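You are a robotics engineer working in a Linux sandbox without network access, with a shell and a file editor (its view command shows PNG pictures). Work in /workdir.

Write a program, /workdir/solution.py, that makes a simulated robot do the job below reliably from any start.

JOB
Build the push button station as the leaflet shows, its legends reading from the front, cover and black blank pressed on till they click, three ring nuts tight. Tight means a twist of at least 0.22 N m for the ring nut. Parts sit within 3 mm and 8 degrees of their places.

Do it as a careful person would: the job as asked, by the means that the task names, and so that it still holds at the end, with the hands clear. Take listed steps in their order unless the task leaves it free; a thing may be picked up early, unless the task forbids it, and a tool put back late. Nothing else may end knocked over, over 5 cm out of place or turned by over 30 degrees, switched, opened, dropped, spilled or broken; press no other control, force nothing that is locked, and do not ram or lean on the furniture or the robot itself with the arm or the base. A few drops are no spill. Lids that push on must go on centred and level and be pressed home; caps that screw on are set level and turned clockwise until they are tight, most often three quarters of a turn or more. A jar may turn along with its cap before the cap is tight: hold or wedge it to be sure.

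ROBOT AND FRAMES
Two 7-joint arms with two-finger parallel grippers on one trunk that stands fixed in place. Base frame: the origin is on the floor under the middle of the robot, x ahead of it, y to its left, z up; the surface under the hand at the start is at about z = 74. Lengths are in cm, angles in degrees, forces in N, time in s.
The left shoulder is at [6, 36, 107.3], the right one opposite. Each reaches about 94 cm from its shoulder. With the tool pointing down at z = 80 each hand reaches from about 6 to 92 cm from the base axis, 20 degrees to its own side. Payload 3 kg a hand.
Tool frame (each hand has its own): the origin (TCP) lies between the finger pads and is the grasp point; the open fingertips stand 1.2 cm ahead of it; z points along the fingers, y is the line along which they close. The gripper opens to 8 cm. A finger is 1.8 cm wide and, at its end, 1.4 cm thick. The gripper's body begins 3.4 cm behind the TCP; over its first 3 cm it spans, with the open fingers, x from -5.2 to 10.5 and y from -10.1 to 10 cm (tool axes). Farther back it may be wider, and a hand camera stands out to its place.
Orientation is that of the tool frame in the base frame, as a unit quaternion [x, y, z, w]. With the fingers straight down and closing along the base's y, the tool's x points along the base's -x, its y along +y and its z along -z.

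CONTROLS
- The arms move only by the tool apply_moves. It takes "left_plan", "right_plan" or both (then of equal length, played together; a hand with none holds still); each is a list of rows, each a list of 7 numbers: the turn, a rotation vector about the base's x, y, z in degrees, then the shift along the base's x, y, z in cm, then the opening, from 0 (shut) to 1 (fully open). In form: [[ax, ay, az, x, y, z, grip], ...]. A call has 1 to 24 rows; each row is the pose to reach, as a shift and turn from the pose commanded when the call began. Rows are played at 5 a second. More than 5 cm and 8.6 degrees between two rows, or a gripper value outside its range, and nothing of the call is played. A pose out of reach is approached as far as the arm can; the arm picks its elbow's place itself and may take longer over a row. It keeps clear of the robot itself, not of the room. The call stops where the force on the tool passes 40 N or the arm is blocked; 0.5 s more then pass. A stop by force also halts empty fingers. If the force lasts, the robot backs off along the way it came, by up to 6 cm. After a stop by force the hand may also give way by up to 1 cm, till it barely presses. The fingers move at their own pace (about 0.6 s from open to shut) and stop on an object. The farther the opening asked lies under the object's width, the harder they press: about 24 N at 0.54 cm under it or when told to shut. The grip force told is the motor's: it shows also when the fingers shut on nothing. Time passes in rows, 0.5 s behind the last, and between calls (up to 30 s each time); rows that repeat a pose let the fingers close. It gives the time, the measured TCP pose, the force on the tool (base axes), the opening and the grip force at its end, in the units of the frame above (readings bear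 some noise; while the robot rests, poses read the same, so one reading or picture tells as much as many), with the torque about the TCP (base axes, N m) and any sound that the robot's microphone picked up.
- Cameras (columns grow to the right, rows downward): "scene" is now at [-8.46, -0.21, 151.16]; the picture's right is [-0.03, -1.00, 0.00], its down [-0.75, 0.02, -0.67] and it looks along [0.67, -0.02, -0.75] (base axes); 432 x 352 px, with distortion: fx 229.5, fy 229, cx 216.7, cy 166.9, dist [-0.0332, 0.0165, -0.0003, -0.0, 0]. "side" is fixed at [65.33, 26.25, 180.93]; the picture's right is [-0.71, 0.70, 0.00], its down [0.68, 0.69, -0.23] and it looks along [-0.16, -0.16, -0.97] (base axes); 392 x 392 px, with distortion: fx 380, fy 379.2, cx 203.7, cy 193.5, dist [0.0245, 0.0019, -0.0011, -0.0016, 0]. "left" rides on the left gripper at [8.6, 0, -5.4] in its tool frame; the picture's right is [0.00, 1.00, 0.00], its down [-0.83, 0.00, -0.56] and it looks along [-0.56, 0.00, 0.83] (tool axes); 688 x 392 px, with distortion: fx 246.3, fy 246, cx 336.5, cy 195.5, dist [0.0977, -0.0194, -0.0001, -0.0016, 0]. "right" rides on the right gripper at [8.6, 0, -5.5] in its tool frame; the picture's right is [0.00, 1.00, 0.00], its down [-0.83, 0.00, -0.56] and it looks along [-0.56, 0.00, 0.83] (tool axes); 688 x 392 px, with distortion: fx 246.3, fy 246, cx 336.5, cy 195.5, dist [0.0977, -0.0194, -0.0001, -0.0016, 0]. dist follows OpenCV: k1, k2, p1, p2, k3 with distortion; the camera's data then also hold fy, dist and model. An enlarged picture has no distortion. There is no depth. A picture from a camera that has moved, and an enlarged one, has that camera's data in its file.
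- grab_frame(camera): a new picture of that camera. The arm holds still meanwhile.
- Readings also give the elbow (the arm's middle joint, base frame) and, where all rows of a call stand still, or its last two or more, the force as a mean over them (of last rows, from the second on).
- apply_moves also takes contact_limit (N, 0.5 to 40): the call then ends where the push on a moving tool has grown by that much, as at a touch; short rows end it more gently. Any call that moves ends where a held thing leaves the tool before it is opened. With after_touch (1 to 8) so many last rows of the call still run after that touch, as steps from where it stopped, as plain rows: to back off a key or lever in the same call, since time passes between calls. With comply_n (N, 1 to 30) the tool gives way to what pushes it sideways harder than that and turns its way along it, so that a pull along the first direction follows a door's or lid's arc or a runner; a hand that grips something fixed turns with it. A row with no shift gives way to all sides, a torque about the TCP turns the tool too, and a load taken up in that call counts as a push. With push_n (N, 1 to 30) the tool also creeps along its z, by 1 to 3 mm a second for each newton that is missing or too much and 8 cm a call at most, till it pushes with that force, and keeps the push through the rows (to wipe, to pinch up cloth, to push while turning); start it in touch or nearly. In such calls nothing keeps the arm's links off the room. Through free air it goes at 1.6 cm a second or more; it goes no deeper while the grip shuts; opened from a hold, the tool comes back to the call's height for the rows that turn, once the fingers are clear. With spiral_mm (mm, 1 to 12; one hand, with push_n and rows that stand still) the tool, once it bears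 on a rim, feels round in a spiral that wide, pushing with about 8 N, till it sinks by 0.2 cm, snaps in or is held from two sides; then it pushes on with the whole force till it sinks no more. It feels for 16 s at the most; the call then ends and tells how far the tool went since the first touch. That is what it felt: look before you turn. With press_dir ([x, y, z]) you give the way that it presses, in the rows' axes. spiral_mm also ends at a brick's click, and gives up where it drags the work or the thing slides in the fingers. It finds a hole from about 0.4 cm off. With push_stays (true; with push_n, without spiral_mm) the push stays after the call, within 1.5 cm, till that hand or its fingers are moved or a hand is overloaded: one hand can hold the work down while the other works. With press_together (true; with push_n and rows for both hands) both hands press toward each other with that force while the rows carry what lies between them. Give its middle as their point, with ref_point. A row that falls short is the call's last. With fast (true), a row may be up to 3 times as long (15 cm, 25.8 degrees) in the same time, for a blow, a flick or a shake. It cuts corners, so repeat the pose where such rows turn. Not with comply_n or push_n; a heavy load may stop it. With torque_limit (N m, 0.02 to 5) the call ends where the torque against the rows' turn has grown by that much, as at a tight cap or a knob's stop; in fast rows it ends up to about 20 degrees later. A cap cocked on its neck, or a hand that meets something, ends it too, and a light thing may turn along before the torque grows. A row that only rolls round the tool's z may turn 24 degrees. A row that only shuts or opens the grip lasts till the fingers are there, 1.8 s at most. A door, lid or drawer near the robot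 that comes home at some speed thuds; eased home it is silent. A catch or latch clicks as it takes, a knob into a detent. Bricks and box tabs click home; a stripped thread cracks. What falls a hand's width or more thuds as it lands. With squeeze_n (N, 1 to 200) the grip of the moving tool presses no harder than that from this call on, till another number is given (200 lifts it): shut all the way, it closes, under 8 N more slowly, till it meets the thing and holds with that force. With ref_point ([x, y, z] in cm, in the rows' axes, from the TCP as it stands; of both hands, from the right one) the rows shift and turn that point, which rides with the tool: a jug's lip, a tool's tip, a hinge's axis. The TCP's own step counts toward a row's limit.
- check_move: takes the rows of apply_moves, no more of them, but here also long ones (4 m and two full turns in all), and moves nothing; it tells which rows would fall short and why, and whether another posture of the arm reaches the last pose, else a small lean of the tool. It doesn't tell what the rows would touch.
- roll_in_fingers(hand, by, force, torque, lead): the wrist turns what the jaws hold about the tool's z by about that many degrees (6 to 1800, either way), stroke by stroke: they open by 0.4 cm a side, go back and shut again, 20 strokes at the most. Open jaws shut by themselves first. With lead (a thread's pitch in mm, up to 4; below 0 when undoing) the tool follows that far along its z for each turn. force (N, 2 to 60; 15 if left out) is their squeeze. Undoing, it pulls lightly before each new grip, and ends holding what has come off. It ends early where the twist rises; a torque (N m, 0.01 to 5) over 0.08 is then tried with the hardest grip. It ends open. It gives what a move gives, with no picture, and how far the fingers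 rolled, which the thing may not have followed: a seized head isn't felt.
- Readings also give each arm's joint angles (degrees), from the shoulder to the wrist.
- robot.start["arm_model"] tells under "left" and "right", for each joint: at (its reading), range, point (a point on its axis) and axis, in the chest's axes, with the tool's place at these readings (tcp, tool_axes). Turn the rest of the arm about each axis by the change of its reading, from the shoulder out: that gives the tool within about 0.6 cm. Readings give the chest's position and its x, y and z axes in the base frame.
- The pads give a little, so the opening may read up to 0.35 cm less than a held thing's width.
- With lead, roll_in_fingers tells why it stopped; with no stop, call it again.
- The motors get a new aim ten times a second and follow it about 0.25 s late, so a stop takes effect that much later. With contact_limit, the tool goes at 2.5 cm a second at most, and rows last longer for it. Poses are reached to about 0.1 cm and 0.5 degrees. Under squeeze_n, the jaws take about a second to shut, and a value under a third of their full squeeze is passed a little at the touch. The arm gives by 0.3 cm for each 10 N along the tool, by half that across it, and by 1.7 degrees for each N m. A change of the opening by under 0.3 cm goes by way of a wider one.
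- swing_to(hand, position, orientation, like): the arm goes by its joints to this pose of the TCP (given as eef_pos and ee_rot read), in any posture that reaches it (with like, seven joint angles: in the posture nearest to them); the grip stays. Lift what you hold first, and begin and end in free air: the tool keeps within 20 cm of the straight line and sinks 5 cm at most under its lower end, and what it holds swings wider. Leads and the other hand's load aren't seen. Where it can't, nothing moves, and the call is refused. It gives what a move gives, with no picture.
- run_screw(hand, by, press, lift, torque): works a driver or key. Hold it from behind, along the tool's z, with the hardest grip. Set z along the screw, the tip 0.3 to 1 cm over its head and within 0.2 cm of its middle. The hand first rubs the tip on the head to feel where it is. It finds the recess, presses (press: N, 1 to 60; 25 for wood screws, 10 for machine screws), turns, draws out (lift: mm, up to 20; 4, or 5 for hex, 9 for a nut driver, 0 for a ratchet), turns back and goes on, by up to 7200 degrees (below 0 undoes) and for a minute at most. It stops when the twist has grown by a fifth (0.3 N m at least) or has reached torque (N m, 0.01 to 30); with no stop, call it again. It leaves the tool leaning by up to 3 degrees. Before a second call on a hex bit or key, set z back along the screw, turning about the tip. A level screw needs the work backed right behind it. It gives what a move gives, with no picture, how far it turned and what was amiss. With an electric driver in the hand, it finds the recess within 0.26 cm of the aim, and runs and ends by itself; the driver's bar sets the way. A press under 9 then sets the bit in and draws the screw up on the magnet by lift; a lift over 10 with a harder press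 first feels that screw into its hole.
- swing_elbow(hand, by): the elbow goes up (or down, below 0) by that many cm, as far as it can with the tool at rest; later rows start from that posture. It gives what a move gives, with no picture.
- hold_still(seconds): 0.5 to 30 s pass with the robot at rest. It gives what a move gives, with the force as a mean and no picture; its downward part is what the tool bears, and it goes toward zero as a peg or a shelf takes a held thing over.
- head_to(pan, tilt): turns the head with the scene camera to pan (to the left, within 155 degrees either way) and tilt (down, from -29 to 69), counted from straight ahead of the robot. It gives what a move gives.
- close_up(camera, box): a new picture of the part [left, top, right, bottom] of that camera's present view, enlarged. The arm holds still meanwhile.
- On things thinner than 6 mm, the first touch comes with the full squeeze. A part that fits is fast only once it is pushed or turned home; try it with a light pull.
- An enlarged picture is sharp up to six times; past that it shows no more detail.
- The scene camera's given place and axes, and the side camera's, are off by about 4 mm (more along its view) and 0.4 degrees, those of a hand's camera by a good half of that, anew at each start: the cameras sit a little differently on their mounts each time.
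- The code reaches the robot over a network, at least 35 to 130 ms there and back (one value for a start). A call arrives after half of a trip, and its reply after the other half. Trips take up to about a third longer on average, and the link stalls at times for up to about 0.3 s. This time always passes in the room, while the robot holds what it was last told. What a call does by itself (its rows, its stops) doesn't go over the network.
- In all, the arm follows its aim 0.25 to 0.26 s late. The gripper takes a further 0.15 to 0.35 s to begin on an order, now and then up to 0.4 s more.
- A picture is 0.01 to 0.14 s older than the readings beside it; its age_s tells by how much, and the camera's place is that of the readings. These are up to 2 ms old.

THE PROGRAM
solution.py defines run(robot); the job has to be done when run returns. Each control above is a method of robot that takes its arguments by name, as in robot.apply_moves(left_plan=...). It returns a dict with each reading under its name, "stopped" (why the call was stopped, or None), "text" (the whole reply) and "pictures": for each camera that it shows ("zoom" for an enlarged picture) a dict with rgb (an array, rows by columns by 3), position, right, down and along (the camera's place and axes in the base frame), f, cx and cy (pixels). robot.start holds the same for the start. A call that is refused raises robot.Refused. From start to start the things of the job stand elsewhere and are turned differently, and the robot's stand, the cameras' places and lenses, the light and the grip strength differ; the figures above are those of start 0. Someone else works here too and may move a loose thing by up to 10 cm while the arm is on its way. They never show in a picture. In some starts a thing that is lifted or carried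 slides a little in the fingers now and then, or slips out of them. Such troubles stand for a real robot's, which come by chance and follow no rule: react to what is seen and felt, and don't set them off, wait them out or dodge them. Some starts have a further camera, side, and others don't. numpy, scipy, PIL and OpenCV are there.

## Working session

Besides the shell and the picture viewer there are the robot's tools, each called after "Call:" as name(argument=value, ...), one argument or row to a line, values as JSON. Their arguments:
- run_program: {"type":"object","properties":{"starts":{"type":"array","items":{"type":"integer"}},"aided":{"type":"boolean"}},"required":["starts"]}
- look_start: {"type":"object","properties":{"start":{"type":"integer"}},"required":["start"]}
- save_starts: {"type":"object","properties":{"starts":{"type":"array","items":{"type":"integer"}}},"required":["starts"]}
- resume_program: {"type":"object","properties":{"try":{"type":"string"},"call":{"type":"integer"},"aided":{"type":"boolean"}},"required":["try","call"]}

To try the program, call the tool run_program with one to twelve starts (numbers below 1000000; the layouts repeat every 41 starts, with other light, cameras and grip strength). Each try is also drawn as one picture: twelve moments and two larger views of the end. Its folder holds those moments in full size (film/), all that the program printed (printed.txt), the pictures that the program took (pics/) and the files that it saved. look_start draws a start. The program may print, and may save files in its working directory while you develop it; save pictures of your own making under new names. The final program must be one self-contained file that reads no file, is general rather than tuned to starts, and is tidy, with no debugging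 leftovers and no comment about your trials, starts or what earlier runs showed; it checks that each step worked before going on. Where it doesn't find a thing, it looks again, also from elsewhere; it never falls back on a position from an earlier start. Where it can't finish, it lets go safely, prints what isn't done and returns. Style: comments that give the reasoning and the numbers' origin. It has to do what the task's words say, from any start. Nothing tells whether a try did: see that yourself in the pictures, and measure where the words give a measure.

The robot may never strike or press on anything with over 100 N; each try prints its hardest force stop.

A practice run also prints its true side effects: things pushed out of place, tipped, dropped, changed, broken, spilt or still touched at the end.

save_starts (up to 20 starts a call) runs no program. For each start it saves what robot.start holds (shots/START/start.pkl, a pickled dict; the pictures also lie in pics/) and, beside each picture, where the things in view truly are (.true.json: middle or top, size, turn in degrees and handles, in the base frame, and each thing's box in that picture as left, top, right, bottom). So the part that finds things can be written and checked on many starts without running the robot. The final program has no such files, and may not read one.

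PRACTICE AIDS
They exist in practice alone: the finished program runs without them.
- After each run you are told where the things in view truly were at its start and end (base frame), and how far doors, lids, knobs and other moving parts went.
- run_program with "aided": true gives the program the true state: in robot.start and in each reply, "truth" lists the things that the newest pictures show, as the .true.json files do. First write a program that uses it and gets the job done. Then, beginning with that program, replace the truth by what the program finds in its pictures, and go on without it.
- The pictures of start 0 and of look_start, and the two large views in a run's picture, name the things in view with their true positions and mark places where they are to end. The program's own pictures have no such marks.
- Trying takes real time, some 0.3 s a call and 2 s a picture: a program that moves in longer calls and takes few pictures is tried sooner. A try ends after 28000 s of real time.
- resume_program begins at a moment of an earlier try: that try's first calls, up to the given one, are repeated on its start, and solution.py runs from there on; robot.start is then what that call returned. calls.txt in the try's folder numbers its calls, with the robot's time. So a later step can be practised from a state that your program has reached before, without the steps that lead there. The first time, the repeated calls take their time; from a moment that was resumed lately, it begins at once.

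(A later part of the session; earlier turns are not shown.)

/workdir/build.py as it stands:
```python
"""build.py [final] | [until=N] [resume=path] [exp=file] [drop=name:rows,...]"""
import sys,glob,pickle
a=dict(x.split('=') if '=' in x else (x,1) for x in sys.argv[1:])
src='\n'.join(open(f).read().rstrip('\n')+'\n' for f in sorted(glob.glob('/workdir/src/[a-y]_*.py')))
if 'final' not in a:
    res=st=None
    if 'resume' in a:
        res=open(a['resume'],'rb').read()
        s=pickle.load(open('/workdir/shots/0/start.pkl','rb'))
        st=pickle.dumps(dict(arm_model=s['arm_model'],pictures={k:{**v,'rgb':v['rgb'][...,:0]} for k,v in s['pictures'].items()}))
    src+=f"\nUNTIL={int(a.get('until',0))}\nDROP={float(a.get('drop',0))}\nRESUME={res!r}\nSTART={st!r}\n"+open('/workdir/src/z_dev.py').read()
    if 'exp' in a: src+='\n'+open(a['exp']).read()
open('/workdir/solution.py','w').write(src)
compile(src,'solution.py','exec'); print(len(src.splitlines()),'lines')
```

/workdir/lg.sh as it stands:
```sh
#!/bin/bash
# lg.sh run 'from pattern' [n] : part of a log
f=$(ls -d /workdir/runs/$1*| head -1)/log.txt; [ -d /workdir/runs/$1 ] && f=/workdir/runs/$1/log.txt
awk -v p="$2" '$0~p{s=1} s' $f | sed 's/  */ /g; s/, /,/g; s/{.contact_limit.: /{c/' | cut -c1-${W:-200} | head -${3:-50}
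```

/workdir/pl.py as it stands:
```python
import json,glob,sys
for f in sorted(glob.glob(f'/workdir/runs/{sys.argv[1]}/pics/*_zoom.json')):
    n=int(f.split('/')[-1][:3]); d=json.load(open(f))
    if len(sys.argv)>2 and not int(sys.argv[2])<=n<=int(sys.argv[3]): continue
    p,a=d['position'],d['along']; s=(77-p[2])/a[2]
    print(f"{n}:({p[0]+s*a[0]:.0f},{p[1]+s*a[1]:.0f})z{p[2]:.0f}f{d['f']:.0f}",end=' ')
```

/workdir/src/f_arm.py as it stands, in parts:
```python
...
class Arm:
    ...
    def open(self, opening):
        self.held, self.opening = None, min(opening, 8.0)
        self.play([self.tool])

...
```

```bash
cd /workdir && cat > tmp/long.py <<'E'
import glob
for d in sorted(glob.glob('runs/039_*')+glob.glob('runs/04*')):
    L=[l.split() for l in open(d+'/calls.txt')]
    t0=0;o=[];prev=''
    for n,t,_,name in L:
        if name=='apply_moves' and float(t)-t0>13: o.append((int(n),round(float(t)-t0,1),prev[:5]))
        t0=float(t);prev=name
    print(d,o)
E
python3 tmp/long.py; grep -H "spiral_mm" runs/0{2,3,4}*/log.txt | grep -v "it sank and bears" | sed 's/  */ /g; s/{.push_n.*spiral_mm.: 2}//' | cut -c1-300 | tail -30; grep -H -i "STOP" runs/0{2,3,4}*/log.txt | grep -v -E "contact|it sank and|STOPOVER|torque|stopped [0-9]|twist" | sed 's/  */ /g' | cut -c1-260 | tail -12
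```

```text
runs/039_start20 []
runs/039_start21 [(119, 19.6, 'close')]
runs/039_start22 []
runs/039_start23 []
runs/039_start24 [(251, 24.4, 'close'), (272, 22.8, 'close'), (292, 18.7, 'close'), (335, 18.6, 'apply'), (403, 17.9, 'close'), (421, 13.4, 'close'), (437, 17.8, 'close'), (642, 16.0, 'close')]
runs/039_start25 [(117, 18.1, 'apply')]
runs/039_start26 []
runs/039_start27 [(172, 18.4, 'close')]
runs/039_start28 []
runs/039_start29 []
runs/040_start24 []
runs/040_start91 []
runs/040_start99 []
runs/041_start20 []
runs/041_start24 []
runs/041_start27 []
runs/042_start30 [(59, 17.7, 'apply'), (118, 18.4, 'apply')]
runs/042_start31 [(54, 18.6, 'close')]
runs/042_start32 [(82, 18.0, 'apply'), (109, 18.0, 'apply')]
runs/042_start33 [(79, 17.8, 'apply')]
runs/042_start34 []
runs/042_start35 []
runs/042_start36 []
runs/042_start37 [(226, 16.5, 'close'), (246, 18.0, 'apply')]
runs/042_start38 [(106, 18.2, 'apply')]
runs/042_start39 []
runs/043_start30 []
runs/031_start14/log.txt:[410 787s] lower.press l 6  [47.95 -7.92 81.42] y-90.8 l6.8 F [2.4, -0.4, -2.1] Tz 0.47 w 5.61 {'the left tool went since the first touch': [-0.06, -0.17, -0.14], 'stops so far': '1, the hardest at 40 N'}
runs/031_start14/log.txt:[424 820s] lower.press l 6  [47.93 -7.62 81.4 ] y-90.4 l12.9 F [-2.5, 0.1, 4.0] Tz -0.43 w 5.61 {'the left tool went since the first touch': [-0.06, -0.02, -0.46], 'stops so far': '1, the hardest at 40 N'}
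runs/031_start14/log.txt:[469 916s] lower.press l 6  [47.77 -8.05 81.51] y-90.5 l0.5 F [8.4, 1.9, 0.5] Tz 0.87 w 5.59 {'the left tool went since the first touch': [-0.24, -0.2, -0.01], 'stops so far': '2, the hardest at 40 N'}
runs/031_start14/log.txt:[483 950s] lower.press l 6  [47.94 -7.72 81.51] y-92.6 l10.1 F [4.9, -2.3, 1.3] Tz 0.72 w 5.62 {'the left tool went since the first touch': [-0.01, 0.02, -0.1], 'stops so far': '2, the hardest at 40 N'}
runs/031_start14/log.txt:[539 1071s] lower.press l 6  [47.73 -7.87 81.42] y-89.7 l0.3 F [-7.0, 1.5, 5.0] Tz -0.97 w 5.58 {'the left tool went since the first touch': [-0.18, 0.08, -0.12], 'stops so far': '2, the hardest at 40 N'}
runs/031_start14/log.txt:[552 1104s] lower.press l 6  [47.8 -7.7 81.46] y-90.8 l9.3 F [-1.6, 0.6, 3.5] Tz -0.03 w 5.58 {'the left tool went since the first touch': [-0.03, -0.11, -0.11], 'stops so far': '2, the hardest at 40 N'}
runs/031_start14/log.txt:[613 1220s] lower.press l 6  [47.77 -7.56 81.53] y-90.2 l5.5 F [-3.6, 1.8, 1.6] Tz -0.7 w 5.58 {'the left tool went since the first touch': [-0.11, 0.17, -0.39], 'stops so far': '2, the hardest at 40 N'}
runs/031_start14/log.txt:[667 1326s] lower.press l 6  [47.51 -8.26 81.55] y-90.5 l0.1 F [2.6, -0.9, 4.3] Tz -0.13 w 5.59 {'the left tool went since the first touch': [-0.39, -0.34, -0.24], 'stops so far': '2, the hardest at 40 N'}
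runs/031_start14/log.txt:[747 1494s] lower.press l 6  [47.61 -7.74 81.42] y-90.2 l6.1 F [-5.3, -1.3, 2.1] Tz -0.68 w 5.59 {'the left tool went since the first touch': [-0.17, -0.02, -0.02], 'stops so far': '2, the hardest at 40 N'}
runs/031_start14/log.txt:[761 1528s] lower.press l 6  [47.95 -7.36 81.38] y-92.0 l13.0 F [-4.6, 2.6, 3.3] Tz -0.27 w 5.6 {'the left tool went since the first touch': [0.12, 0.28, -0.14], 'stops so far': '2, the hardest at 40 N'}
runs/031_start14/log.txt:[803 1615s] lower.press l 6  [48.12 -7.83 81.61] y-94.5 l0.6 F [0.1, -1.1, 5.3] Tz 0.82 w 5.58 {'the left tool went since the first touch': [0.31, 0.06, -0.27], 'stops so far': '2, the hardest at 40 N'}
runs/031_start14/log.txt:[812 1645s] lower.press l 6  [48.04 -7.83 81.51] y-92.7 l9.7 F [0.3, -2.1, 1.2] Tz 0.26 w 5.6 {'the left tool went since the first touch': [0.15, 0.0, 0.02], 'stops so far': '2, the hardest at 40 N'}
runs/031_start14/log.txt:[826 1679s] lower.press l 6  [47.72 -7.78 81.49] y-91.6 l15.6 F [1.6, -1.3, 2.7] Tz 0.03 w 5.6 {'the left tool went since the first touch': [-0.18, -0.09, -0.01], 'stops so far': '2, the hardest at 40 N'}
runs/031_start14/log.txt:[870 1781s] lower.press l 6  [47.56 -7.86 81.45] y-91.0 l1.2 F [0.4, -0.8, -1.9] Tz 0.07 w 5.6 {'the left tool went since the first touch': [-0.29, 0.03, -0.01], 'stops so far': '2, the hardest at 40 N'}
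runs/031_start14/log.txt:[882 1813s] lower.press l 6  [47.75 -7.89 81.41] y-91.7 l7.2 F [2.8, -0.7, 2.4] Tz 0.44 w 5.6 {'the left tool went since the first touch': [-0.06, -0.06, -0.02], 'stops so far': '2, the hardest at 40 N'}
runs/031_start14/log.txt:[892 1843s] lower.press l 6  [47.68 -7.78 81.43] y-91.1 l13.0 F [1.5, -0.7, 3.5] Tz -0.1 w 5.58 {'the left tool went since the first touch': [-0.17, -0.05, -0.15], 'stops so far': '2, the hardest at 40 N'}
runs/031_start58/log.txt:[58 118s] lower.press r 6  [42.65 6.87 80.77] y-180.0 l1.6 F [0.9, 0.7, -1.5] Tz -0.01 w 2.94 {'the right tool went since the first touch': [-0.16, 0.1, 0.12]}
runs/031_start8/log.txt:[615 1403s] lower.press l 6  [53.14 -7.98 82.49] y-87.0 l2.3 F [-0.3, -1.1, 2.3] Tz -0.01 w 5.63 {'the left tool went since the first touch': [0.06, -0.1, -0.53]}
runs/031_start8/log.txt:[655 1494s] lower.press l 6  [53.14 -7.94 82.35] y-87.9 l1.2 F [0.4, -0.5, 3.9] Tz 0.0 w 5.6 {'the left tool went since the first touch': [-0.04, -0.03, -0.06]}
runs/031_start8/log.txt:[666 1524s] lower.press l 6  [52.97 -7.95 82.77] y-89.8 l1.4 F [2.4, -0.1, 2.3] Tz -0.04 w 5.6 {'the left tool went since the first touch': [-0.15, -0.13, -0.03]}
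runs/031_start8/log.txt:[720 1640s] lower.press l 6  [52.97 -7.82 81.24] y-90.5 l0.8 F [0.9, -2.3, 2.6] Tz 0.06 w 5.61 {'the left tool went since the first touch': [-0.08, 0.2, -0.31]}
runs/031_start8/log.txt:[734 1675s] lower.press l 6  [52.78 -7.45 81.19] y-93.0 l2.3 F [-0.8, -2.6, 2.5] Tz 0.03 w 5.61 {'the left tool went since the first touch': [-0.28, 0.41, -0.32]}
runs/031_start8/log.txt:[788 1798s] lower.press l 6  [52.6 -7.61 81.16] y-92.2 l2.5 F [2.0, -3.2, 2.3] Tz -0.06 w 5.6 {'the left tool went since the first touch': [-0.36, 0.11, -0.41]}
runs/033_start49/log.txt:[210 435s] lower.press r 6  [ 52.5 -11.23 80.64] y92.0 l1.7 F [2.9, -3.1, 2.7] Tz 0.07 w 2.94 {'the right tool went since the first touch': [-0.11, 0.07, 0.03]}
runs/033_start55/log.txt:[86 164s] lower.press l 6  [47.56 -4.74 80.84] y-90.0 l1.0 F [3.0, -1.4, -2.0] Tz 0.09 w 2.88 {'the left tool went since the first touch': [-0.08, -0.09, 0.24]}
runs/033_start6/log.txt:[275 467s] lower.press r 6  [42.54 -3.25 81.81] y47.3 l0.4 F [0.5, -0.1, -2.7] Tz -0.02 w 3.7 {'the right tool went since the first touch': [0.02, -0.06, 0.03], 'heard': 'pop'}
runs/036_start124/log.txt:[110 225s] lower.press l 6  [47.62 0.08 80.77] y-90.8 l1.6 F [1.0, 2.1, -1.6] Tz 0.05 w 2.96 {'the left tool went since the first touch': [-0.05, -0.21, 0.13]}
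runs/036_start127/log.txt:[58 123s] lower.press l 6  [52.64 11.76 80.63] y-3.1 l0.6 F [0.2, -0.2, 0.6] Tz 0.1 w 2.93 {'the left tool went since the first touch': [0.05, 0.05, 0.07]}
runs/037_start137/log.txt:[88 162s] lower.press l 6  [47.61 -4.76 80.63] y-89.6 l1.1 F [1.7, 0.6, 3.6] Tz -0.02 w 2.93 {'the left tool went since the first touch': [0.01, -0.04, 0.01]}
runs/038_start130/log.txt:[118 203s] lower.press r 6  [ 47.61 -14.72 80.64] y-1.9 l0.4 F [1.8, -1.6, 3.8] Tz 0.06 w 2.94 {'the right tool went since the first touch': [0.05, -0.04, -0.01]}
runs/037_start129/log.txt:[172 287s] lower.settle r 2 [ 42.84 -13.06 83.22] y90.2 l2.3 F [0.0, 0.2, -2.8] Tz -0.01 w 5.58 {'stops so far': '1, the hardest at 40 N'}
runs/037_start129/log.txt:[173 288s] lower.settle r 2 [ 42.87 -12.99 83.29] y90.2 l1.9 F [-0.1, 0.3, -0.7] Tz -0.02 w 5.58 {'stops so far': '1, the hardest at 40 N'}
runs/037_start129/log.txt:[174 290s] lower.settle r 2 [ 42.83 -13.09 83.2 ] y90.2 l1.9 F [0.1, 0.2, -1.9] Tz -0.04 w 5.58 {'stops so far': '1, the hardest at 40 N'}
runs/037_start129/log.txt:[176 296s] let_go.open r 1 [ 42.93 -13.02 80.86] y89.8 l2.1 F [-0.5, 0.5, 0.1] Tz 0.03 w 6.37 {'stops so far': '1, the hardest at 40 N'}
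runs/037_start129/log.txt:[177 298s] fasten.let_go r 5 [ 42.91 -12.95 84.27] y89.8 l2.1 F [0.5, 0.1, 0.3] Tz 0.02 w 6.37 {'stops so far': '1, the hardest at 40 N'}
runs/037_start129/log.txt:[178 299s] let_go.move r 4 [ 42.8 -12.79 87.33] y89.8 l2.1 F [0.3, -0.6, 0.0] Tz 0.01 w 6.37 {'stops so far': '1, the hardest at 40 N'}
runs/037_start141/log.txt:[71 113s] carry.move r 14 [ 66.08 -10.81 86.35] y0.2 l15.9 F [-1.4, -1.7, 2.7] Tz 0.04 w 0.02 STOP row 8 (right hand): the held thing left the tool 
runs/037_start210/log.txt:[94 158s] carry.move l 24 [41.48 10.69 83.4 ] y-90.7 l0.4 F [0.2, -0.1, 0.7] Tz 0.02 w 0.01 STOP row 8 (left hand): the held thing left the tool 
runs/037_start210/log.txt:[146 245s] carry.move l 21 [62.34 12.44 86.24] y-71.0 l0.2 F [-0.5, 1.0, 0.1] Tz -0.01 w 0.02 STOP row 7 (left hand): the held thing left the tool 
runs/041_start20/log.txt:[183 298s] carry.move r 24 [ 64.07 -41.03 78.09] y0.8 l0.2 F [0.1, 1.2, 0.1] Tz -0.02 w 0.0 STOP row 18 (right hand): the held thing left the tool {'heard': 'thud'}
runs/041_start24/log.txt:[125 205s] carry.move r 7 [67.11 -8.04 85.5 ] y90.0 l0.2 F [0.4, 0.5, 0.1] Tz -0.03 w 0.0 STOP row 7 (right hand): the held thing left the tool 
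runs/041_start24/log.txt:[272 450s] carry.move r 24 [50.58 -2.04 83.95] y54.8 l0.3 F [-0.7, 1.2, 0.9] Tz 0.02 w 0.0 STOP row 19 (right hand): the held thing left the tool 
```

```bash
cd /workdir && for f in runs/0{2,3,4}*/log.txt; do for k in 1 2 3; do grep -H -m1 "stops so far': '$k," $f; done; done | sed 's/  */ /g; s/, /,/g; s/runs.//; s/.log.txt//' | cut -c1-300 | tail -40
```

```text
025_start4:[8 793s] tap.press l 8 {'push_n': 30,'press_dir': [0,0,-1]} [52.8 -7.83 81.99] y0.1 l0.1 F [0.5,0.3,0.9] Tz 0.01 w 0.0 STOP row 7 (left hand): the force on the tool passed its limit at 40 N (the readings are from after the stop) {'stops so far': '1,the hardest at 40 N'}
025_start4:[27 822s] tap.press l 8 {'push_n': 30,'press_dir': [0,0,-1]} [52.73 -7.81 81.98] y-0.0 l0.2 F [-0.7,1.7,3.0] Tz -0.03 w 1.4 STOP row 3 (left hand): the force on the tool passed its limit at 40 N (the readings are from after the stop) {'stops so far': '2,the hardest at 40 N'}
031_start14:[361 678s] put_down.feel l 15 {'contact_limit': 3} [43.78 13.27 76.44] y-120.6 l6.7 F [-0.5,0.2,-1.4] Tz -0.04 w 5.6 STOP row 10 (left hand): the force on the tool passed its limit at 40 N (the readings are from after the stop) {'stops so far': '1,the hardest at 40 N'}
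031_start14:[430 831s] put_down.feel l 15 {'contact_limit': 3} [43.74 13.26 76.58] y-120.4 l12.7 F [-0.2,0.4,-1.6] Tz 0.01 w 5.61 STOP row 10 (left hand): the force on the tool passed its limit at 40 N (the readings are from after the stop) {'stops so far': '2,the hardest at 40 N'}
031_start14:[898 1854s] put_down.feel l 15 {'contact_limit': 3} [43.78 13.17 76.59] y-120.3 l13.5 F [-0.8,-0.1,-2.0] Tz 0.0 w 5.58 STOP row 10 (left hand): the force on the tool passed its limit at 40 N (the readings are from after the stop) {'stops so far': '3,the hardest at 40 N'}
031_start18:[369 710s] grip.feel r 9 {'contact_limit': 4} [ 48.17 -28.37 76.15] y1.6 l0.3 F [-0.4,-0.7,-0.8] Tz -0.01 w 5.6 STOP row 9 (right hand): the force on the tool passed its limit at 40 N (the readings are from after the stop) {'stops so far': '1,the hardest at 40 N'}
035_start94:[99 177s] carry.move l 23 [34.43 20.02 82.77] y-55.5 l1.0 F [-0.7,0.7,-0.2] Tz 0.0 w 2.08 STOP row 7 (left hand): the force on the tool passed its limit at 44 N (the readings are from after the stop) {'stops so far': '1,the hardest at 44 N'}
037_start129:[141 243s] make_room.drag r 16 {'push_n': 4,'press_dir': [0,0,-1]} [ 56.44 -12.98 78.57] y45.0 l0.3 F [-0.4,-0.3,0.1] Tz 0.02 w 0.47 STOP row 6 (right hand): the force on the tool passed its limit at 40 N (the readings are from after the stop) {'stops so far': '1,the hardest at 40 N'}
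```

```bash
cd /workdir && cat > tmp/dur.py <<'E'
import sys
L=[l.split() for l in open(f'runs/{sys.argv[1]}/calls.txt')]
t0=0;o=[]
for n,t,_,name in L:
    d=float(t)-t0;t0=float(t)
    if int(sys.argv[2])<=int(n)<=int(sys.argv[3]):
        o.append((f'[{n}]' if int(n)%10==0 else '')+{'apply_moves':f'{d:.1f}','close_up':'PIC','check_move':'c'}.get(name,name))
print(' '.join(o))
E
python3 tmp/dur.py 042_start30 1 500; echo; python3 tmp/dur.py 043_start30 1 500
```

```text
5.0 2.7 head_to hold_still PIC PIC PIC PIC c [10]5.4 2.1 PIC c 3.3 PIC c 4.2 PIC c [20]3.0 PIC 5.7 2.4 c 3.8 PIC c 3.0 PIC [30]c 3.8 PIC c 4.1 PIC c 3.5 PIC c [40]5.4 PIC 1.2 2.5 0.9 1.7 1.5 c 5.4 0.9 [50]PIC 1.1 3.0 1.0 0.9 1.0 0.9 1.8 1.8 17.7 [60]2.0 1.5 1.4 PIC c 2.5 PIC c 3.5 PIC [70]1.2 2.3 1.0 1.1 1.6 c 5.4 0.7 PIC 1.2 [80]2.9 1.0 0.9 0.9 1.0 1.0 1.8 1.8 3.2 1.4 [90]1.6 1.3 PIC 4.9 c 5.4 2.7 PIC c 4.2 [100]PIC 1.2 2.4 0.9 1.6 1.6 c 2.1 PIC 1.2 [110]3.1 1.0 0.9 1.0 0.9 1.0 2.1 1.7 18.4 1.9 [120]1.6 1.4 PIC 5.7 2.8 c 4.1 PIC c 4.0 [130]PIC 1.2 2.4 0.9 1.0 1.7 1.5 c 1.9 PIC [140]1.5 2.1 1.0 0.9 1.0 0.9 0.9 5.0 2.5 1.8 [150]1.6 1.4 PIC c 4.2 PIC c 1.7 PIC 1.2 [160]2.3 1.0 1.6 1.6 c 5.2 PIC 1.2 2.3 1.0 [170]0.9 1.0 0.9 1.0 2.1 1.8 1.1 1.8 1.3 PIC [180]c 4.0 PIC c 2.1 PIC 1.6 2.4 1.0 0.9 [190]1.7 1.6 c 5.4 1.5 PIC 1.2 2.5 1.0 0.9 [200]1.0 0.9 1.0 3.3 1.0 1.5 1.4 PIC c 2.7 [210]PIC 7.6 swing_to c c 5.4 4.4 PIC 1.2 2.3 [220]0.9 1.0 1.7 1.5 c 4.6 PIC 1.2 2.4 0.9 [230]1.0 1.0 0.9 3.1 1.2 1.5 1.4 PIC 5.7 2.8 [240]c 3.0 PIC c 3.0 PIC 1.2 2.6 1.0 0.9 [250]1.5 1.5 c 4.1 PIC 1.2 2.6 0.9 3.5 1.7 [260]3.4 1.4 3.7 1.0 0.9 1.0 0.9 2.2 5.1 0.9 [270]3.8 0.9 2.0 5.3 1.1 3.7 1.0 1.9 5.4 1.1 [280]3.8 1.9 5.4 1.1 3.8 0.9 2.2 4.7 1.5 3.7 [290]1.0 1.9 6.6 1.2 0.8 0.7 0.8 0.7 0.8 0.7 [300]0.8 1.5 0.7 0.8 0.7 0.8 0.7 1.9 1.7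 1.3 [310]PIC c 3.0 PIC c 4.2 PIC 1.1 2.9 1.0 [320]0.9 1.0 0.9 1.0 1.3 1.6 c 4.2 PIC 1.2 [330]2.3 1.0 0.9 1.0 1.5 1.7 3.2 1.8 2.9 1.6 [340]3.8 0.9 1.9 5.2 1.1 3.8 1.9 5.4 1.1 3.8 [350]0.9 2.0 5.3 1.0 3.7 1.0 1.9 4.7 1.1 3.8 [360]0.9 2.2 5.3 1.4 3.7 1.0 1.9 8.1 1.2 0.8 [370]0.7 0.8 0.7 0.7 0.8 0.7 0.8 0.8 0.7 0.7 [380]1.2 1.5 1.5 PIC c 3.1 PIC c 2.7 PIC [390]1.1 2.6 1.0 2.0 1.6 c 4.8 PIC 1.2 2.6 [400]0.9 1.0 0.9 1.0 0.9 3.3 1.8 2.1 1.6 3.7 [410]1.0 2.1 5.0 1.5 3.8 2.3 5.4 1.1 3.8 0.9 [420]2.2 5.3 1.2 3.7 1.0 1.9 5.4 1.8 3.7 1.0 [430]0.9 1.9 5.4 1.6 3.7 1.0 1.9 7.3 1.2 0.8 [440]0.7 0.8 0.7 0.8 0.7 0.7 0.8 0.7 0.8 0.7 [450]0.8 1.1 1.6 1.3 PIC c 2.8 PIC c 4.0 [460]PIC 1.1 2.4 0.9 1.7 1.5 c 4.4 PIC 1.1 [470]2.2 0.9 1.1 1.0 0.9 1.0 1.7 1.8 1.6 1.5 [480]1.4 PIC 3.8 0.7 swing_to

5.0 2.7 head_to hold_still PIC PIC PIC PIC c [10]5.4 2.1 PIC c 3.3 PIC c 4.1 PIC c [20]3.0 PIC 5.9 2.3 c 3.7 PIC c 2.9 PIC [30]c 3.9 PIC c 4.1 PIC c 3.4 PIC c [40]5.4 PIC 1.2 2.4 1.1 1.6 1.6 c 5.4 0.9 [50]PIC 1.2 3.1 0.9 1.0 0.9 1.0 0.9 1.7 1.8 [60]3.3 1.1 1.6 1.3 PIC c 2.6 PIC c 3.6 [70]PIC 1.2 2.4 0.9 1.0 0.9 1.0 0.9 1.0 1.5 [80]c 5.5 0.8 PIC 1.2 2.9 1.0 0.9 1.0 0.9 [90]1.0 1.3 1.8 1.4 1.6 1.3 PIC 4.8 0.7 swing_to [100]c 5.4 2.8 PIC c 4.2 PIC 1.3 2.3 0.9 [110]1.5 1.5 c 2.2 PIC 1.3 2.9 1.0 0.9 1.1 [120]1.0 0.9 3.7 1.2 1.5 1.4 PIC 5.8 2.8 c [130]4.2 PIC c 4.0 PIC 1.2 2.6 0.9 1.0 0.9 [140]1.8 1.5 c 1.9 PIC 1.5 2.2 0.9 1.0 0.9 [150]1.0 0.9 1.8 1.7 4.6 1.2 1.5 1.4 PIC c [160]4.1 PIC c 1.8 PIC 1.2 2.3 0.9 1.0 1.6 [170]1.5 c 5.1 PIC 1.1 2.4 0.9 1.0 0.9 1.0 [180]0.9 1.7 1.8 8.0 1.1 1.8 1.3 PIC c 3.9 [190]PIC c 2.2 PIC 1.1 2.3 1.0 0.9 1.0 0.9 [200]1.8 1.5 c 5.3 1.6 PIC 1.2 2.6 0.9 1.0 [210]0.9 1.0 0.9 1.9 1.7 1.4 1.5 1.4 PIC c [220]2.8 PIC 3.8 c 5.4 4.4 PIC 1.2 2.3 1.0 [230]1.8 1.6 c 4.4 PIC 1.2 2.4 0.9 1.0 0.9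 [240]0.9 1.0 1.9 1.8 1.4 1.6 1.3 PIC 5.8 2.6 [250]c 2.9 PIC c 3.0 PIC 1.2 2.5 0.9 1.0 [260]1.7 1.6 c 4.2 PIC 1.2 2.4 0.9 1.0 0.9 [270]3.4 1.8 3.3 1.4 3.7 1.0 2.2 5.1 0.9 3.8 [280]0.9 2.0 5.3 1.0 3.7 1.0 1.9 5.4 1.1 3.8 [290]0.9 2.0 5.3 1.2 3.7 1.0 2.1 5.6 1.7 3.8 [300]0.9 2.0 5.3 1.2 0.8 0.7 0.8 0.7 0.8 0.7 [310]0.8 0.7 0.8 1.4 0.8 2.4 1.5 1.4 PIC c [320]3.0 PIC c 3.9 PIC 1.2 2.3 0.9 1.7 1.5 [330]c 4.0 PIC 1.3 2.3 1.0 0.9 1.0 0.9 1.0 [340]1.8 1.7 3.2 1.8 3.1 1.0 3.7 1.0 1.9 5.2 [350]1.1 3.7 1.0 2.0 5.3 1.1 3.8 1.9 5.4 1.4 [360]3.7 0.9 2.0 4.5 1.6 3.8 0.9 1.0 0.9 2.0 [370]5.7 1.2 3.7 1.0 0.9 2.0 6.3 1.3 0.7 0.8 [380]0.7 0.8 0.8 0.7 0.8 0.7 0.7 0.8 0.7 0.8 [390]0.7 0.8 0.7 1.4 1.5 1.4 PIC c 3.2 PIC [400]c 3.0 PIC 1.2 2.3 1.0 1.3 1.6 c 4.9 [410]PIC 1.2 2.6 0.9 1.0 0.9 1.6 1.7 8.6 1.7 [420]2.0 1.6 3.7 1.0 1.9 5.0 1.3 3.8 2.1 5.4 [430]1.1 3.8 2.1 5.6 1.1 3.8 1.9 5.6 1.1 3.7 [440]1.0 1.9 5.4 1.6 3.7 1.0 0.9 2.1 7.3 1.3 [450]0.7 0.8 0.7 0.8 0.7 0.8 0.7 0.8 0.7 0.8 [460]0.7 0.8 1.4 1.6 1.3 PIC c 2.8 PIC c [470]3.9 PIC 1.1 2.4 0.9 1.6 1.6 c 4.2 PIC [480]1.2 2.1 1.0 0.9 0.9 1.0 0.9 1.9 1.7 2.6 [490]1.4 1.5 1.3 PIC 3.8 0.7 swing_to
```

```bash
cd /workdir && sed -n '205,220p' runs/042_start30/calls.txt | tr '\n' ';'; echo; python3 pl.py 042_start30 170 245; W=220 ./lg.sh 043_start30 'FIT red plate' 16
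```

```text
205 353.4 s apply_moves;206 354.8 s apply_moves;207 354.8 s close_up;208 355.3 s check_move;209 358.0 s apply_moves;210 358.1 s close_up;211 365.7 s apply_moves;212 370.8 s swing_to;213 370.9 s check_move;214 370.9 s check_move;215 376.3 s apply_moves;216 380.7 s apply_moves;217 380.7 s close_up;218 381.9 s apply_moves;219 384.2 s apply_moves;220 385.1 s apply_moves;
181:(43,-16)z92f256 184:(34,-43)z95f256 187:(34,-43)z91f741 196:(42,-8)z94f502 210:(44,-8)z96f400 213:(34,-50)z95f256 216:(33,-50)z89f794 227:(44,-15)z92f472 240:(45,-14)z93f416 243:(33,-36)z95f256 [218 341s] FIT red plate (wall 239)
[218 341s] LOCATE red plate (wall 239)
[220 344s] travel.move r 11 [ 33.99 -36.13 88.04] y0.2 l15.1 F [0.3,0.3,-0.5] Tz -0.01 w 5.14 J [-8,-16,8,167,4,44,-3] 
[221 344s] picture v37 tool differs [-0.03 0.04 -0.04] 0.11
[221 344s] sight#87 red plate v37 [0.71,0.7] [ 33.99 -35.93 75.88] h0.1 t0.4 err [-0.01 0.07 0.12] true y-90.0 t0
[221 344s] fit#88 see_neighbours white nut v[37] q0.64 d[ 0. 0.04 -0.03] r[0.09 0.26 1.25] -> [ 44.94 -37.4 75.08] h45.2 t1.1 err [-0.05 0.1 0.18] true y-90.0 t0
[221 344s] CHOOSE red plate right (wall 242)
[222 348s] travel.move r 13 [ 29.24 -63.06 105.44] y-0.2 l0.0 F [0.1,0.1,-0.1] Tz -0.01 w 5.14 J [-30,-35,-18,153,-12,61,-39] 
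[223 348s] plan left pick [ 33.98 -35.93 76.63] y-179.9 l0.4 w 4.4 place ('[ 43.14 -21.22 80.52] y-179.9 l0.0',0) FINAL
[223 348s] GRIP red plate (wall 243)
[224 354s] travel.move l 24 [61.54 9.45 92.78] y-113.5 l0.3 F [-0.3,0.1,-0.6] Tz -0.01 w 5.66 J [20,21,6,112,-3,46,-86] 
[225 358s] travel.move l 19 [ 34.14 -35.87 83.22] y179.8 l0.5 F [0.3,1.1,0.2] Tz 0.0 w 5.66 J [56,60,20,63,-20,60,-103] 
[226 358s] picture v38 tool differs [ 0.06 -0.06 -0.03] 0.10
[226 358s] fit#89 grip red plate v[38] q0.76 d[ 0.05 -0.05 -0.02] r[0.07 0.28 0.06] -> [ 34.04 -35.98 75.86] h0.1 t0.2 err [0.04 0.02 0.1 ] true y-90.0 t0
[226 358s] fit#90 best_fit red plate v[37,38] q0.72 d[ 0.02 -0.05 0.01] r[-0. 0. 0.05] -> [ 34. -35.98 75.81] h0.1 t0.0 err [0. 0.02 0.05] true y-90.0 t0
[226 358s] fit#91 wide red plate v[37,38] q0.74 d[ 0.03 -0.05 -0.05] r[-0.01 0.44 0.07] -> [ 34.02 -35.98 75.83] h0.1 t0.2 err [0.02 0.02 0.07] true y-90.0 t0
```

View /workdir/runs/042_start30/film/07_366s.png

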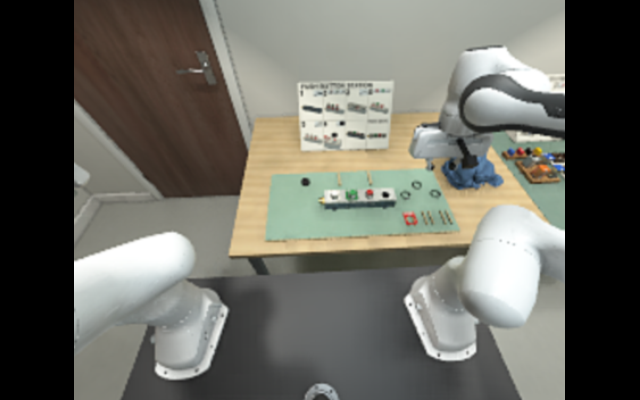

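```bash
cd /workdir && cat > solution.py <<'E'
def run(robot):
    s = robot.start
    print({k: v for k, v in s.items() if k not in ('pictures', 'text', 'truth', 'arm_model') and not k.startswith(('chest', 'head'))})
E
```

```text
(no output)
```

Call:
resume_program(
  try="042_start30",
  call=118,
  aided=true,
)

```text
start 30: the program ran to its end; ended at 210 s after 0 calls; force stops 0; side effects: pb red is still touched; picture: runs/044_start30/film.png
truly, at the start (base frame, cm): white button operator middle [33.3, 12.7, 78.3], turned -35.0 degrees; white legend plate middle [34.0, -43.0, 75.9], turned -90.0 degrees; green button operator middle [66.6, -17.9, 77.4], turned 171.0 degrees; green legend plate middle [34.0, -50.0, 75.9], turned -90.0 degrees; red button operator middle [33.7, -22.6, 78.3], turned 172.0 degrees; red legend plate middle [34.0, -36.0, 75.9], turned -90.0 degrees; station cover middle [54.8, -18.0, 76.5], turned -90.0 degrees; ring nut middle [45.0, -37.5, 75.4], turned -90.0 degrees; ring nut middle [50.0, -43.7, 75.4], turned -90.0 degrees; ring nut middle [45.0, -49.9, 75.4], turned -90.0 degrees; black hole blank middle [53.6, 2.8, 75.7], turned -117.0 degrees; station box middle [43.0, -17.0, 76.8], turned -90.0 degrees; green kit board middle [44.0, -18.0, 75.0], turned -90.0 degrees; blue work shirt middle [56.7, -67.7, 78.4]
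truly, at the end (base frame, cm): white button operator middle [42.6, -8.2, 78.9], turned 179.0 degrees; white legend plate middle [34.0, -43.0, 75.9], turned -90.0 degrees; green button operator middle [42.6, -14.8, 78.9], turned 179.0 degrees; green legend plate middle [34.0, -50.0, 75.9], turned -90.0 degrees; red button operator middle [42.5, -21.1, 79.0], turned -179.0 degrees; red legend plate middle [34.0, -36.0, 75.9], turned -90.0 degrees; station cover middle [54.8, -18.0, 76.5], turned -90.0 degrees; ring nut middle [45.0, -37.5, 75.4], turned -90.0 degrees; ring nut middle [50.0, -43.7, 75.4], turned -90.0 degrees; ring nut middle [45.0, -49.9, 75.4], turned -90.0 degrees; black hole blank middle [53.6, 2.8, 75.7], turned -117.0 degrees; station box middle [43.0, -17.0, 76.8], turned -90.0 degrees; green kit board middle [44.0, -18.0, 75.0], turned -90.0 degrees; blue work shirt middle [56.7, -67.7, 78.4]; leaflet middle [83.6, -16.4, 87.3], turned -91.0 degrees
{'stopped': None, 't': 210.0, 'left_eef_pos': [42.52, -21.11, 80.68], 'left_ee_rot': [0.708, 0.706, -0.004, 0.012], 'left_wrist_force': [1.4, -5.3, -1.3], 'left_mean force': [0.57, -0.55, 3.34], 'left_ft_torque': [-0.23, -0.03, -0.1], 'left_gripper_width': 2.94, 'left_finger_force': 30.5, 'left_joint angles': [45.6, 43.3, 13.0, 97.2, -13.6, 39.7, -24.6], 'left_elbow': [24.02, 15.08, 124.78], 'right_eef_pos': [29.35, -63.1, 105.48], 'right_ee_rot': [-0.004, 1.0, -0.006, 0.008], 'right_wrist_force': [-0.8, -0.6, -0.4], 'right_mean force': [-0.03, -0.01, -0.02], 'right_ft_torque': [-0.01, 0.02, -0.03], 'right_gripper_width': 3.77, 'right_finger_force': 0.1, 'right_joint angles': [-156.6, 72.9, 122.0, 148.7, -54.8, 89.7, -3.2], 'right_elbow': [-17.76, -53.46, 120.77], "left joints allow a turn about the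 tool's z of": [210.0, -180.0], 'the left tool went since the first touch': [-0.14, 0.06, 0.1]}
```

Call:
resume_program(
  try="042_start30",
  call=484,
  aided=true,
)

```text
start 30: the program ran to its end; ended at 842 s after 0 calls; force stops 0; side effects: none; picture: runs/045_start30/film.png
truly, at the start (base frame, cm): white button operator middle [33.3, 12.7, 78.3], turned -35.0 degrees; white legend plate middle [34.0, -43.0, 75.9], turned -90.0 degrees; green button operator middle [66.6, -17.9, 77.4], turned 171.0 degrees; green legend plate middle [34.0, -50.0, 75.9], turned -90.0 degrees; red button operator middle [33.7, -22.6, 78.3], turned 172.0 degrees; red legend plate middle [34.0, -36.0, 75.9], turned -90.0 degrees; station cover middle [54.8, -18.0, 76.5], turned -90.0 degrees; ring nut middle [45.0, -37.5, 75.4], turned -90.0 degrees; ring nut middle [50.0, -43.7, 75.4], turned -90.0 degrees; ring nut middle [45.0, -49.9, 75.4], turned -90.0 degrees; black hole blank middle [53.6, 2.8, 75.7], turned -117.0 degrees; station box middle [43.0, -17.0, 76.8], turned -90.0 degrees; green kit board middle [44.0, -18.0, 75.0], turned -90.0 degrees; blue work shirt middle [56.7, -67.7, 78.4]
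truly, at the end (base frame, cm): white button operator middle [43.3, -6.6, 78.9], turned -178.0 degrees; white legend plate middle [43.8, -6.5, 80.0], turned -88.0 degrees; green button operator middle [43.5, -13.0, 78.9], turned -178.0 degrees; green legend plate middle [34.0, -49.9, 75.9], turned -90.0 degrees; red button operator middle [43.6, -19.6, 78.9], turned -178.0 degrees; red legend plate middle [44.2, -19.5, 80.0], turned -89.0 degrees; station cover middle [43.9, -16.3, 79.2], turned -88.0 degrees; ring nut middle [48.5, -42.9, 75.4], turned -99.0 degrees; ring nut middle [43.3, -6.6, 80.6], turned -177.0 degrees; ring nut middle [45.0, -49.8, 75.4], turned -90.0 degrees; black hole blank middle [53.6, 2.9, 75.7], turned -117.0 degrees; blue work shirt middle [56.7, -67.7, 78.4]
{'stopped': None, 't': 841.7, 'left_eef_pos': [28.97, 63.51, 106.89], 'left_ee_rot': [-0.013, 1.0, 0.009, 0.025], 'left_wrist_force': [-0.1, 0.3, 0.3], 'left_ft_torque': [0.01, -0.03, -0.01], 'left_gripper_width': 5.13, 'left_finger_force': 0.1, 'left_joint angles': [-22.1, -39.8, -26.6, 153.0, -17.6, 61.9, -34.0], 'left_elbow': [-8.67, 33.81, 136.06], 'right_eef_pos': [29.02, -63.0, 105.25], 'right_ee_rot': [0.0, 1.0, -0.001, 0.002], 'right_wrist_force': [-0.4, 0.8, 0.5], 'right_ft_torque': [-0.03, -0.02, -0.02], 'right_gripper_width': 4.42, 'right_finger_force': 0.0, 'right_joint angles': [-36.2, -34.6, -12.8, 153.9, -8.3, 60.1, -42.7], 'right_elbow': [-4.27, -30.88, 137.97], 'stops so far': 1}
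```

```bash
cd /workdir && python3 build.py
```

```text
2261 lines
```

Call:
run_program(
  starts=[30,71,112,153,194,235],
  aided=true,
)

```text
start 30: the program ran to its end; ended at 932 s after 525 calls; force stops 0; side effects: none; picture: runs/046_start30/film.png
truly, at the start (base frame, cm): white button operator middle [33.3, 12.7, 78.3], turned -35.0 degrees; white legend plate middle [34.0, -43.0, 75.9], turned -90.0 degrees; green button operator middle [66.6, -17.9, 77.4], turned 171.0 degrees; green legend plate middle [34.0, -50.0, 75.9], turned -90.0 degrees; red button operator middle [33.7, -22.6, 78.3], turned 172.0 degrees; red legend plate middle [34.0, -36.0, 75.9], turned -90.0 degrees; station cover middle [54.8, -18.0, 76.5], turned -90.0 degrees; ring nut middle [45.0, -37.5, 75.4], turned -90.0 degrees; ring nut middle [50.0, -43.7, 75.4], turned -90.0 degrees; ring nut middle [45.0, -49.9, 75.4], turned -90.0 degrees; black hole blank middle [53.6, 2.8, 75.7], turned -117.0 degrees; station box middle [43.0, -17.0, 76.8], turned -90.0 degrees; green kit board middle [44.0, -18.0, 75.0], turned -90.0 degrees; blue work shirt middle [56.7, -67.7, 78.4]
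truly, at the end (base frame, cm): white button operator middle [42.6, -8.2, 79.0], turned -2.0 degrees; white legend plate middle [43.2, -8.2, 79.9], turned -89.0 degrees; green button operator middle [42.5, -14.7, 79.0], turned 179.0 degrees; green legend plate middle [43.1, -14.7, 79.9], turned -91.0 degrees; red button operator middle [42.5, -21.2, 79.0], turned 178.0 degrees; red legend plate middle [43.1, -21.2, 79.9], turned -91.0 degrees; station cover middle [42.9, -18.0, 79.1], turned -90.0 degrees; ring nut middle [42.6, -8.2, 80.6], turned -146.0 degrees; ring nut middle [42.5, -14.7, 80.6], turned -146.0 degrees; ring nut middle [42.5, -21.2, 80.6], turned -150.0 degrees; black hole blank middle [42.4, -27.7, 79.9], turned 171.0 degrees; blue work shirt middle [56.7, -67.7, 78.4]
Setback: the white operator is hidden, or no longer where it was
The station is built.
t 931.5 wall 779

start 71: the program ran to its end; ended at 872 s after 490 calls; force stops 0; side effects: none; picture: runs/046_start71/film.png
truly, at the start (base frame, cm): white button operator middle [33.3, 12.7, 78.3], turned -35.0 degrees; white legend plate middle [34.0, -43.0, 75.9], turned -90.0 degrees; green button operator middle [66.6, -17.9, 77.4], turned 171.0 degrees; green legend plate middle [34.0, -50.0, 75.9], turned -90.0 degrees; red button operator middle [33.7, -22.6, 78.3], turned 172.0 degrees; red legend plate middle [34.0, -36.0, 75.9], turned -90.0 degrees; station cover middle [54.8, -18.0, 76.5], turned -90.0 degrees; ring nut middle [45.0, -37.5, 75.4], turned -90.0 degrees; ring nut middle [50.0, -43.7, 75.4], turned -90.0 degrees; ring nut middle [45.0, -49.9, 75.4], turned -90.0 degrees; black hole blank middle [53.6, 2.8, 75.7], turned -117.0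 degrees; station box middle [43.0, -17.0, 76.8], turned -90.0 degrees; green kit board middle [44.0, -18.0, 75.0], turned -90.0 degrees; blue work shirt middle [56.7, -67.7, 78.4]; leaflet middle [83.6, -16.4, 87.3], turned -91.0 degrees
truly, at the end (base frame, cm): white button operator middle [42.5, -8.3, 79.0], turned 178.0 degrees; white legend plate middle [43.2, -8.2, 79.9], turned -90.0 degrees; green button operator middle [42.5, -14.8, 79.0], turned 178.0 degrees; green legend plate middle [43.1, -14.7, 79.9], turned -91.0 degrees; red button operator middle [42.5, -21.3, 79.0], turned 178.0 degrees; red legend plate middle [43.1, -21.3, 79.9], turned -90.0 degrees; station cover middle [42.9, -18.0, 79.1], turned -90.0 degrees; ring nut middle [42.5, -8.3, 80.6], turned -147.0 degrees; ring nut middle [42.5, -14.8, 80.6], turned -102.0 degrees; ring nut middle [42.5, -21.3, 80.6], turned -60.0 degrees; black hole blank middle [42.4, -27.8, 79.9], turned 169.0 degrees; blue work shirt middle [56.7, -67.7, 78.4]
The station is built.
t 871.6 wall 712

start 112: the program ran to its end; ended at 838 s after 490 calls; force stops 0; side effects: none; picture: runs/046_start112/film.png
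truly, at the start (base frame, cm): white button operator middle [33.3, 12.7, 78.3], turned -35.0 degrees; white legend plate middle [34.0, -43.0, 75.9], turned -90.0 degrees; green button operator middle [66.6, -17.9, 77.4], turned 171.0 degrees; green legend plate middle [34.0, -50.0, 75.9], turned -90.0 degrees; red button operator middle [33.7, -22.6, 78.3], turned 172.0 degrees; red legend plate middle [34.0, -36.0, 75.9], turned -90.0 degrees; station cover middle [54.8, -18.0, 76.5], turned -90.0 degrees; ring nut middle [45.0, -37.5, 75.4], turned -90.0 degrees; ring nut middle [50.0, -43.7, 75.4], turned -90.0 degrees; ring nut middle [45.0, -49.9, 75.4], turned -90.0 degrees; black hole blank middle [53.6, 2.8, 75.7], turned -117.0 degrees; station box middle [43.0, -17.0, 76.8], turned -90.0 degrees; green kit board middle [44.0, -18.0, 75.0], turned -90.0 degrees; blue work shirt middle [56.7, -67.7, 78.4]; leaflet middle [83.6, -16.4, 87.3], turned -91.0 degrees
truly, at the end (base frame, cm): white button operator middle [42.5, -8.3, 79.0], turned 180.0 degrees; white legend plate middle [43.1, -8.2, 79.9], turned -90.0 degrees; green button operator middle [42.5, -14.7, 79.0], turned 178.0 degrees; green legend plate middle [43.1, -14.7, 79.9], turned -90.0 degrees; red button operator middle [42.5, -21.2, 79.0], turned 179.0 degrees; red legend plate middle [43.1, -21.2, 79.9], turned -90.0 degrees; station cover middle [42.9, -18.0, 79.1], turned -90.0 degrees; ring nut middle [42.5, -8.3, 80.6], turned -146.0 degrees; ring nut middle [42.5, -14.7, 80.6], turned -147.0 degrees; ring nut middle [42.5, -21.2, 80.6], turned 170.0 degrees; black hole blank middle [42.6, -27.7, 79.9], turned 171.0 degrees; blue work shirt middle [56.7, -67.7, 78.4]
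The station is built.
t 837.6 wall 684

start 153: the program ran to its end; ended at 858 s after 486 calls; force stops 0; side effects: none; picture: runs/046_start153/film.png
truly, at the start (base frame, cm): white button operator middle [33.3, 12.7, 78.3], turned -35.0 degrees; white legend plate middle [34.0, -43.0, 75.9], turned -90.0 degrees; green button operator middle [66.6, -17.9, 77.4], turned 171.0 degrees; green legend plate middle [34.0, -50.0, 75.9], turned -90.0 degrees; red button operator middle [33.7, -22.6, 78.3], turned 172.0 degrees; red legend plate middle [34.0, -36.0, 75.9], turned -90.0 degrees; station cover middle [54.8, -18.0, 76.5], turned -90.0 degrees; ring nut middle [45.0, -37.5, 75.4], turned -90.0 degrees; ring nut middle [50.0, -43.7, 75.4], turned -90.0 degrees; ring nut middle [45.0, -49.9, 75.4], turned -90.0 degrees; black hole blank middle [53.6, 2.8, 75.7], turned -117.0 degrees; station box middle [43.0, -17.0, 76.8], turned -90.0 degrees; green kit board middle [44.0, -18.0, 75.0], turned -90.0 degrees; blue work shirt middle [56.7, -67.7, 78.4]
truly, at the end (base frame, cm): white button operator middle [42.6, -8.3, 79.0], turned 178.0 degrees; white legend plate middle [43.2, -8.3, 79.9], turned -91.0 degrees; green button operator middle [42.6, -14.8, 79.0], turned 178.0 degrees; green legend plate middle [43.2, -14.8, 79.9], turned -90.0 degrees; red button operator middle [42.5, -21.2, 79.0], turned 178.0 degrees; red legend plate middle [43.1, -21.2, 79.9], turned -91.0 degrees; station cover middle [42.9, -18.0, 79.1], turned -90.0 degrees; ring nut middle [42.6, -8.3, 80.6], turned -150.0 degrees; ring nut middle [42.5, -21.2, 80.6], turned -147.0 degrees; ring nut middle [42.6, -14.8, 80.6], turned -58.0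 degrees; black hole blank middle [42.5, -27.7, 79.9], turned 153.0 degrees; blue work shirt middle [56.7, -67.7, 78.4]
The station is built.
t 857.7 wall 728

start 194: the program ran to its end; ended at 797 s after 457 calls; force stops 0; side effects: none; picture: runs/046_start194/film.png
truly, at the start (base frame, cm): white button operator middle [33.3, 12.7, 78.3], turned -35.0 degrees; white legend plate middle [34.0, -43.0, 75.9], turned -90.0 degrees; green button operator middle [66.6, -17.9, 77.4], turned 171.0 degrees; green legend plate middle [34.0, -50.0, 75.9], turned -90.0 degrees; red button operator middle [33.7, -22.6, 78.3], turned 172.0 degrees; red legend plate middle [34.0, -36.0, 75.9], turned -90.0 degrees; station cover middle [54.8, -18.0, 76.5], turned -90.0 degrees; ring nut middle [45.0, -37.5, 75.4], turned -90.0 degrees; ring nut middle [50.0, -43.7, 75.4], turned -90.0 degrees; ring nut middle [45.0, -49.9, 75.4], turned -90.0 degrees; black hole blank middle [53.6, 2.8, 75.7], turned -117.0 degrees; station box middle [43.0, -17.0, 76.8], turned -90.0 degrees; green kit board middle [44.0, -18.0, 75.0], turned -90.0 degrees; blue work shirt middle [56.7, -67.7, 78.4]
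truly, at the end (base frame, cm): white button operator middle [42.6, -8.1, 79.0], turned 180.0 degrees; white legend plate middle [43.2, -8.2, 79.9], turned -90.0 degrees; green button operator middle [42.6, -14.7, 79.0], turned 178.0 degrees; green legend plate middle [43.2, -14.7, 79.9], turned -90.0 degrees; red button operator middle [42.5, -21.2, 79.0], turned 178.0 degrees; red legend plate middle [43.1, -21.2, 79.9], turned -90.0 degrees; station cover middle [43.0, -17.9, 79.1], turned -90.0 degrees; ring nut middle [42.6, -8.1, 80.6], turned -145.0 degrees; ring nut middle [42.6, -14.7, 80.6], turned -150.0 degrees; ring nut middle [42.5, -21.2, 80.6], turned -149.0 degrees; black hole blank middle [42.5, -27.7, 79.9], turned 158.0 degrees; blue work shirt middle [56.7, -67.7, 78.4]
The station is built.
t 797.3 wall 672

start 235: the program ran to its end; ended at 878 s after 457 calls; force stops 0; side effects: none; picture: runs/046_start235/film.png
truly, at the start (base frame, cm): white button operator middle [33.3, 12.7, 78.3], turned -35.0 degrees; white legend plate middle [34.0, -43.0, 75.9], turned -90.0 degrees; green button operator middle [66.6, -17.9, 77.4], turned 171.0 degrees; green legend plate middle [34.0, -50.0, 75.9], turned -90.0 degrees; red button operator middle [33.7, -22.6, 78.3], turned 172.0 degrees; red legend plate middle [34.0, -36.0, 75.9], turned -90.0 degrees; station cover middle [54.8, -18.0, 76.5], turned -90.0 degrees; ring nut middle [45.0, -37.5, 75.4], turned -90.0 degrees; ring nut middle [50.0, -43.7, 75.4], turned -90.0 degrees; ring nut middle [45.0, -49.9, 75.4], turned -90.0 degrees; black hole blank middle [53.6, 2.8, 75.7], turned -117.0 degrees; station box middle [43.0, -17.0, 76.8], turned -90.0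 degrees; green kit board middle [44.0, -18.0, 75.0], turned -90.0 degrees; blue work shirt middle [56.7, -67.7, 78.4]; leaflet middle [83.6, -16.4, 87.3], turned -91.0 degrees
truly, at the end (base frame, cm): white button operator middle [42.5, -8.2, 79.0], turned 178.0 degrees; white legend plate middle [43.1, -8.2, 79.9], turned -90.0 degrees; green button operator middle [42.5, -14.7, 79.0], turned 178.0 degrees; green legend plate middle [43.1, -14.7, 79.9], turned -91.0 degrees; red button operator middle [42.5, -21.2, 79.0], turned 178.0 degrees; red legend plate middle [43.1, -21.2, 79.9], turned -90.0 degrees; station cover middle [42.9, -17.9, 79.1], turned -90.0 degrees; ring nut middle [42.5, -14.7, 80.6], turned 168.0 degrees; ring nut middle [42.5, -8.2, 80.6], turned -57.0 degrees; ring nut middle [42.5, -21.2, 80.6], turned -148.0 degrees; black hole blank middle [42.5, -27.7, 79.9], turned 158.0 degrees; blue work shirt middle [56.7, -67.7, 78.3]
The station is built.
t 878.0 wall 742
```

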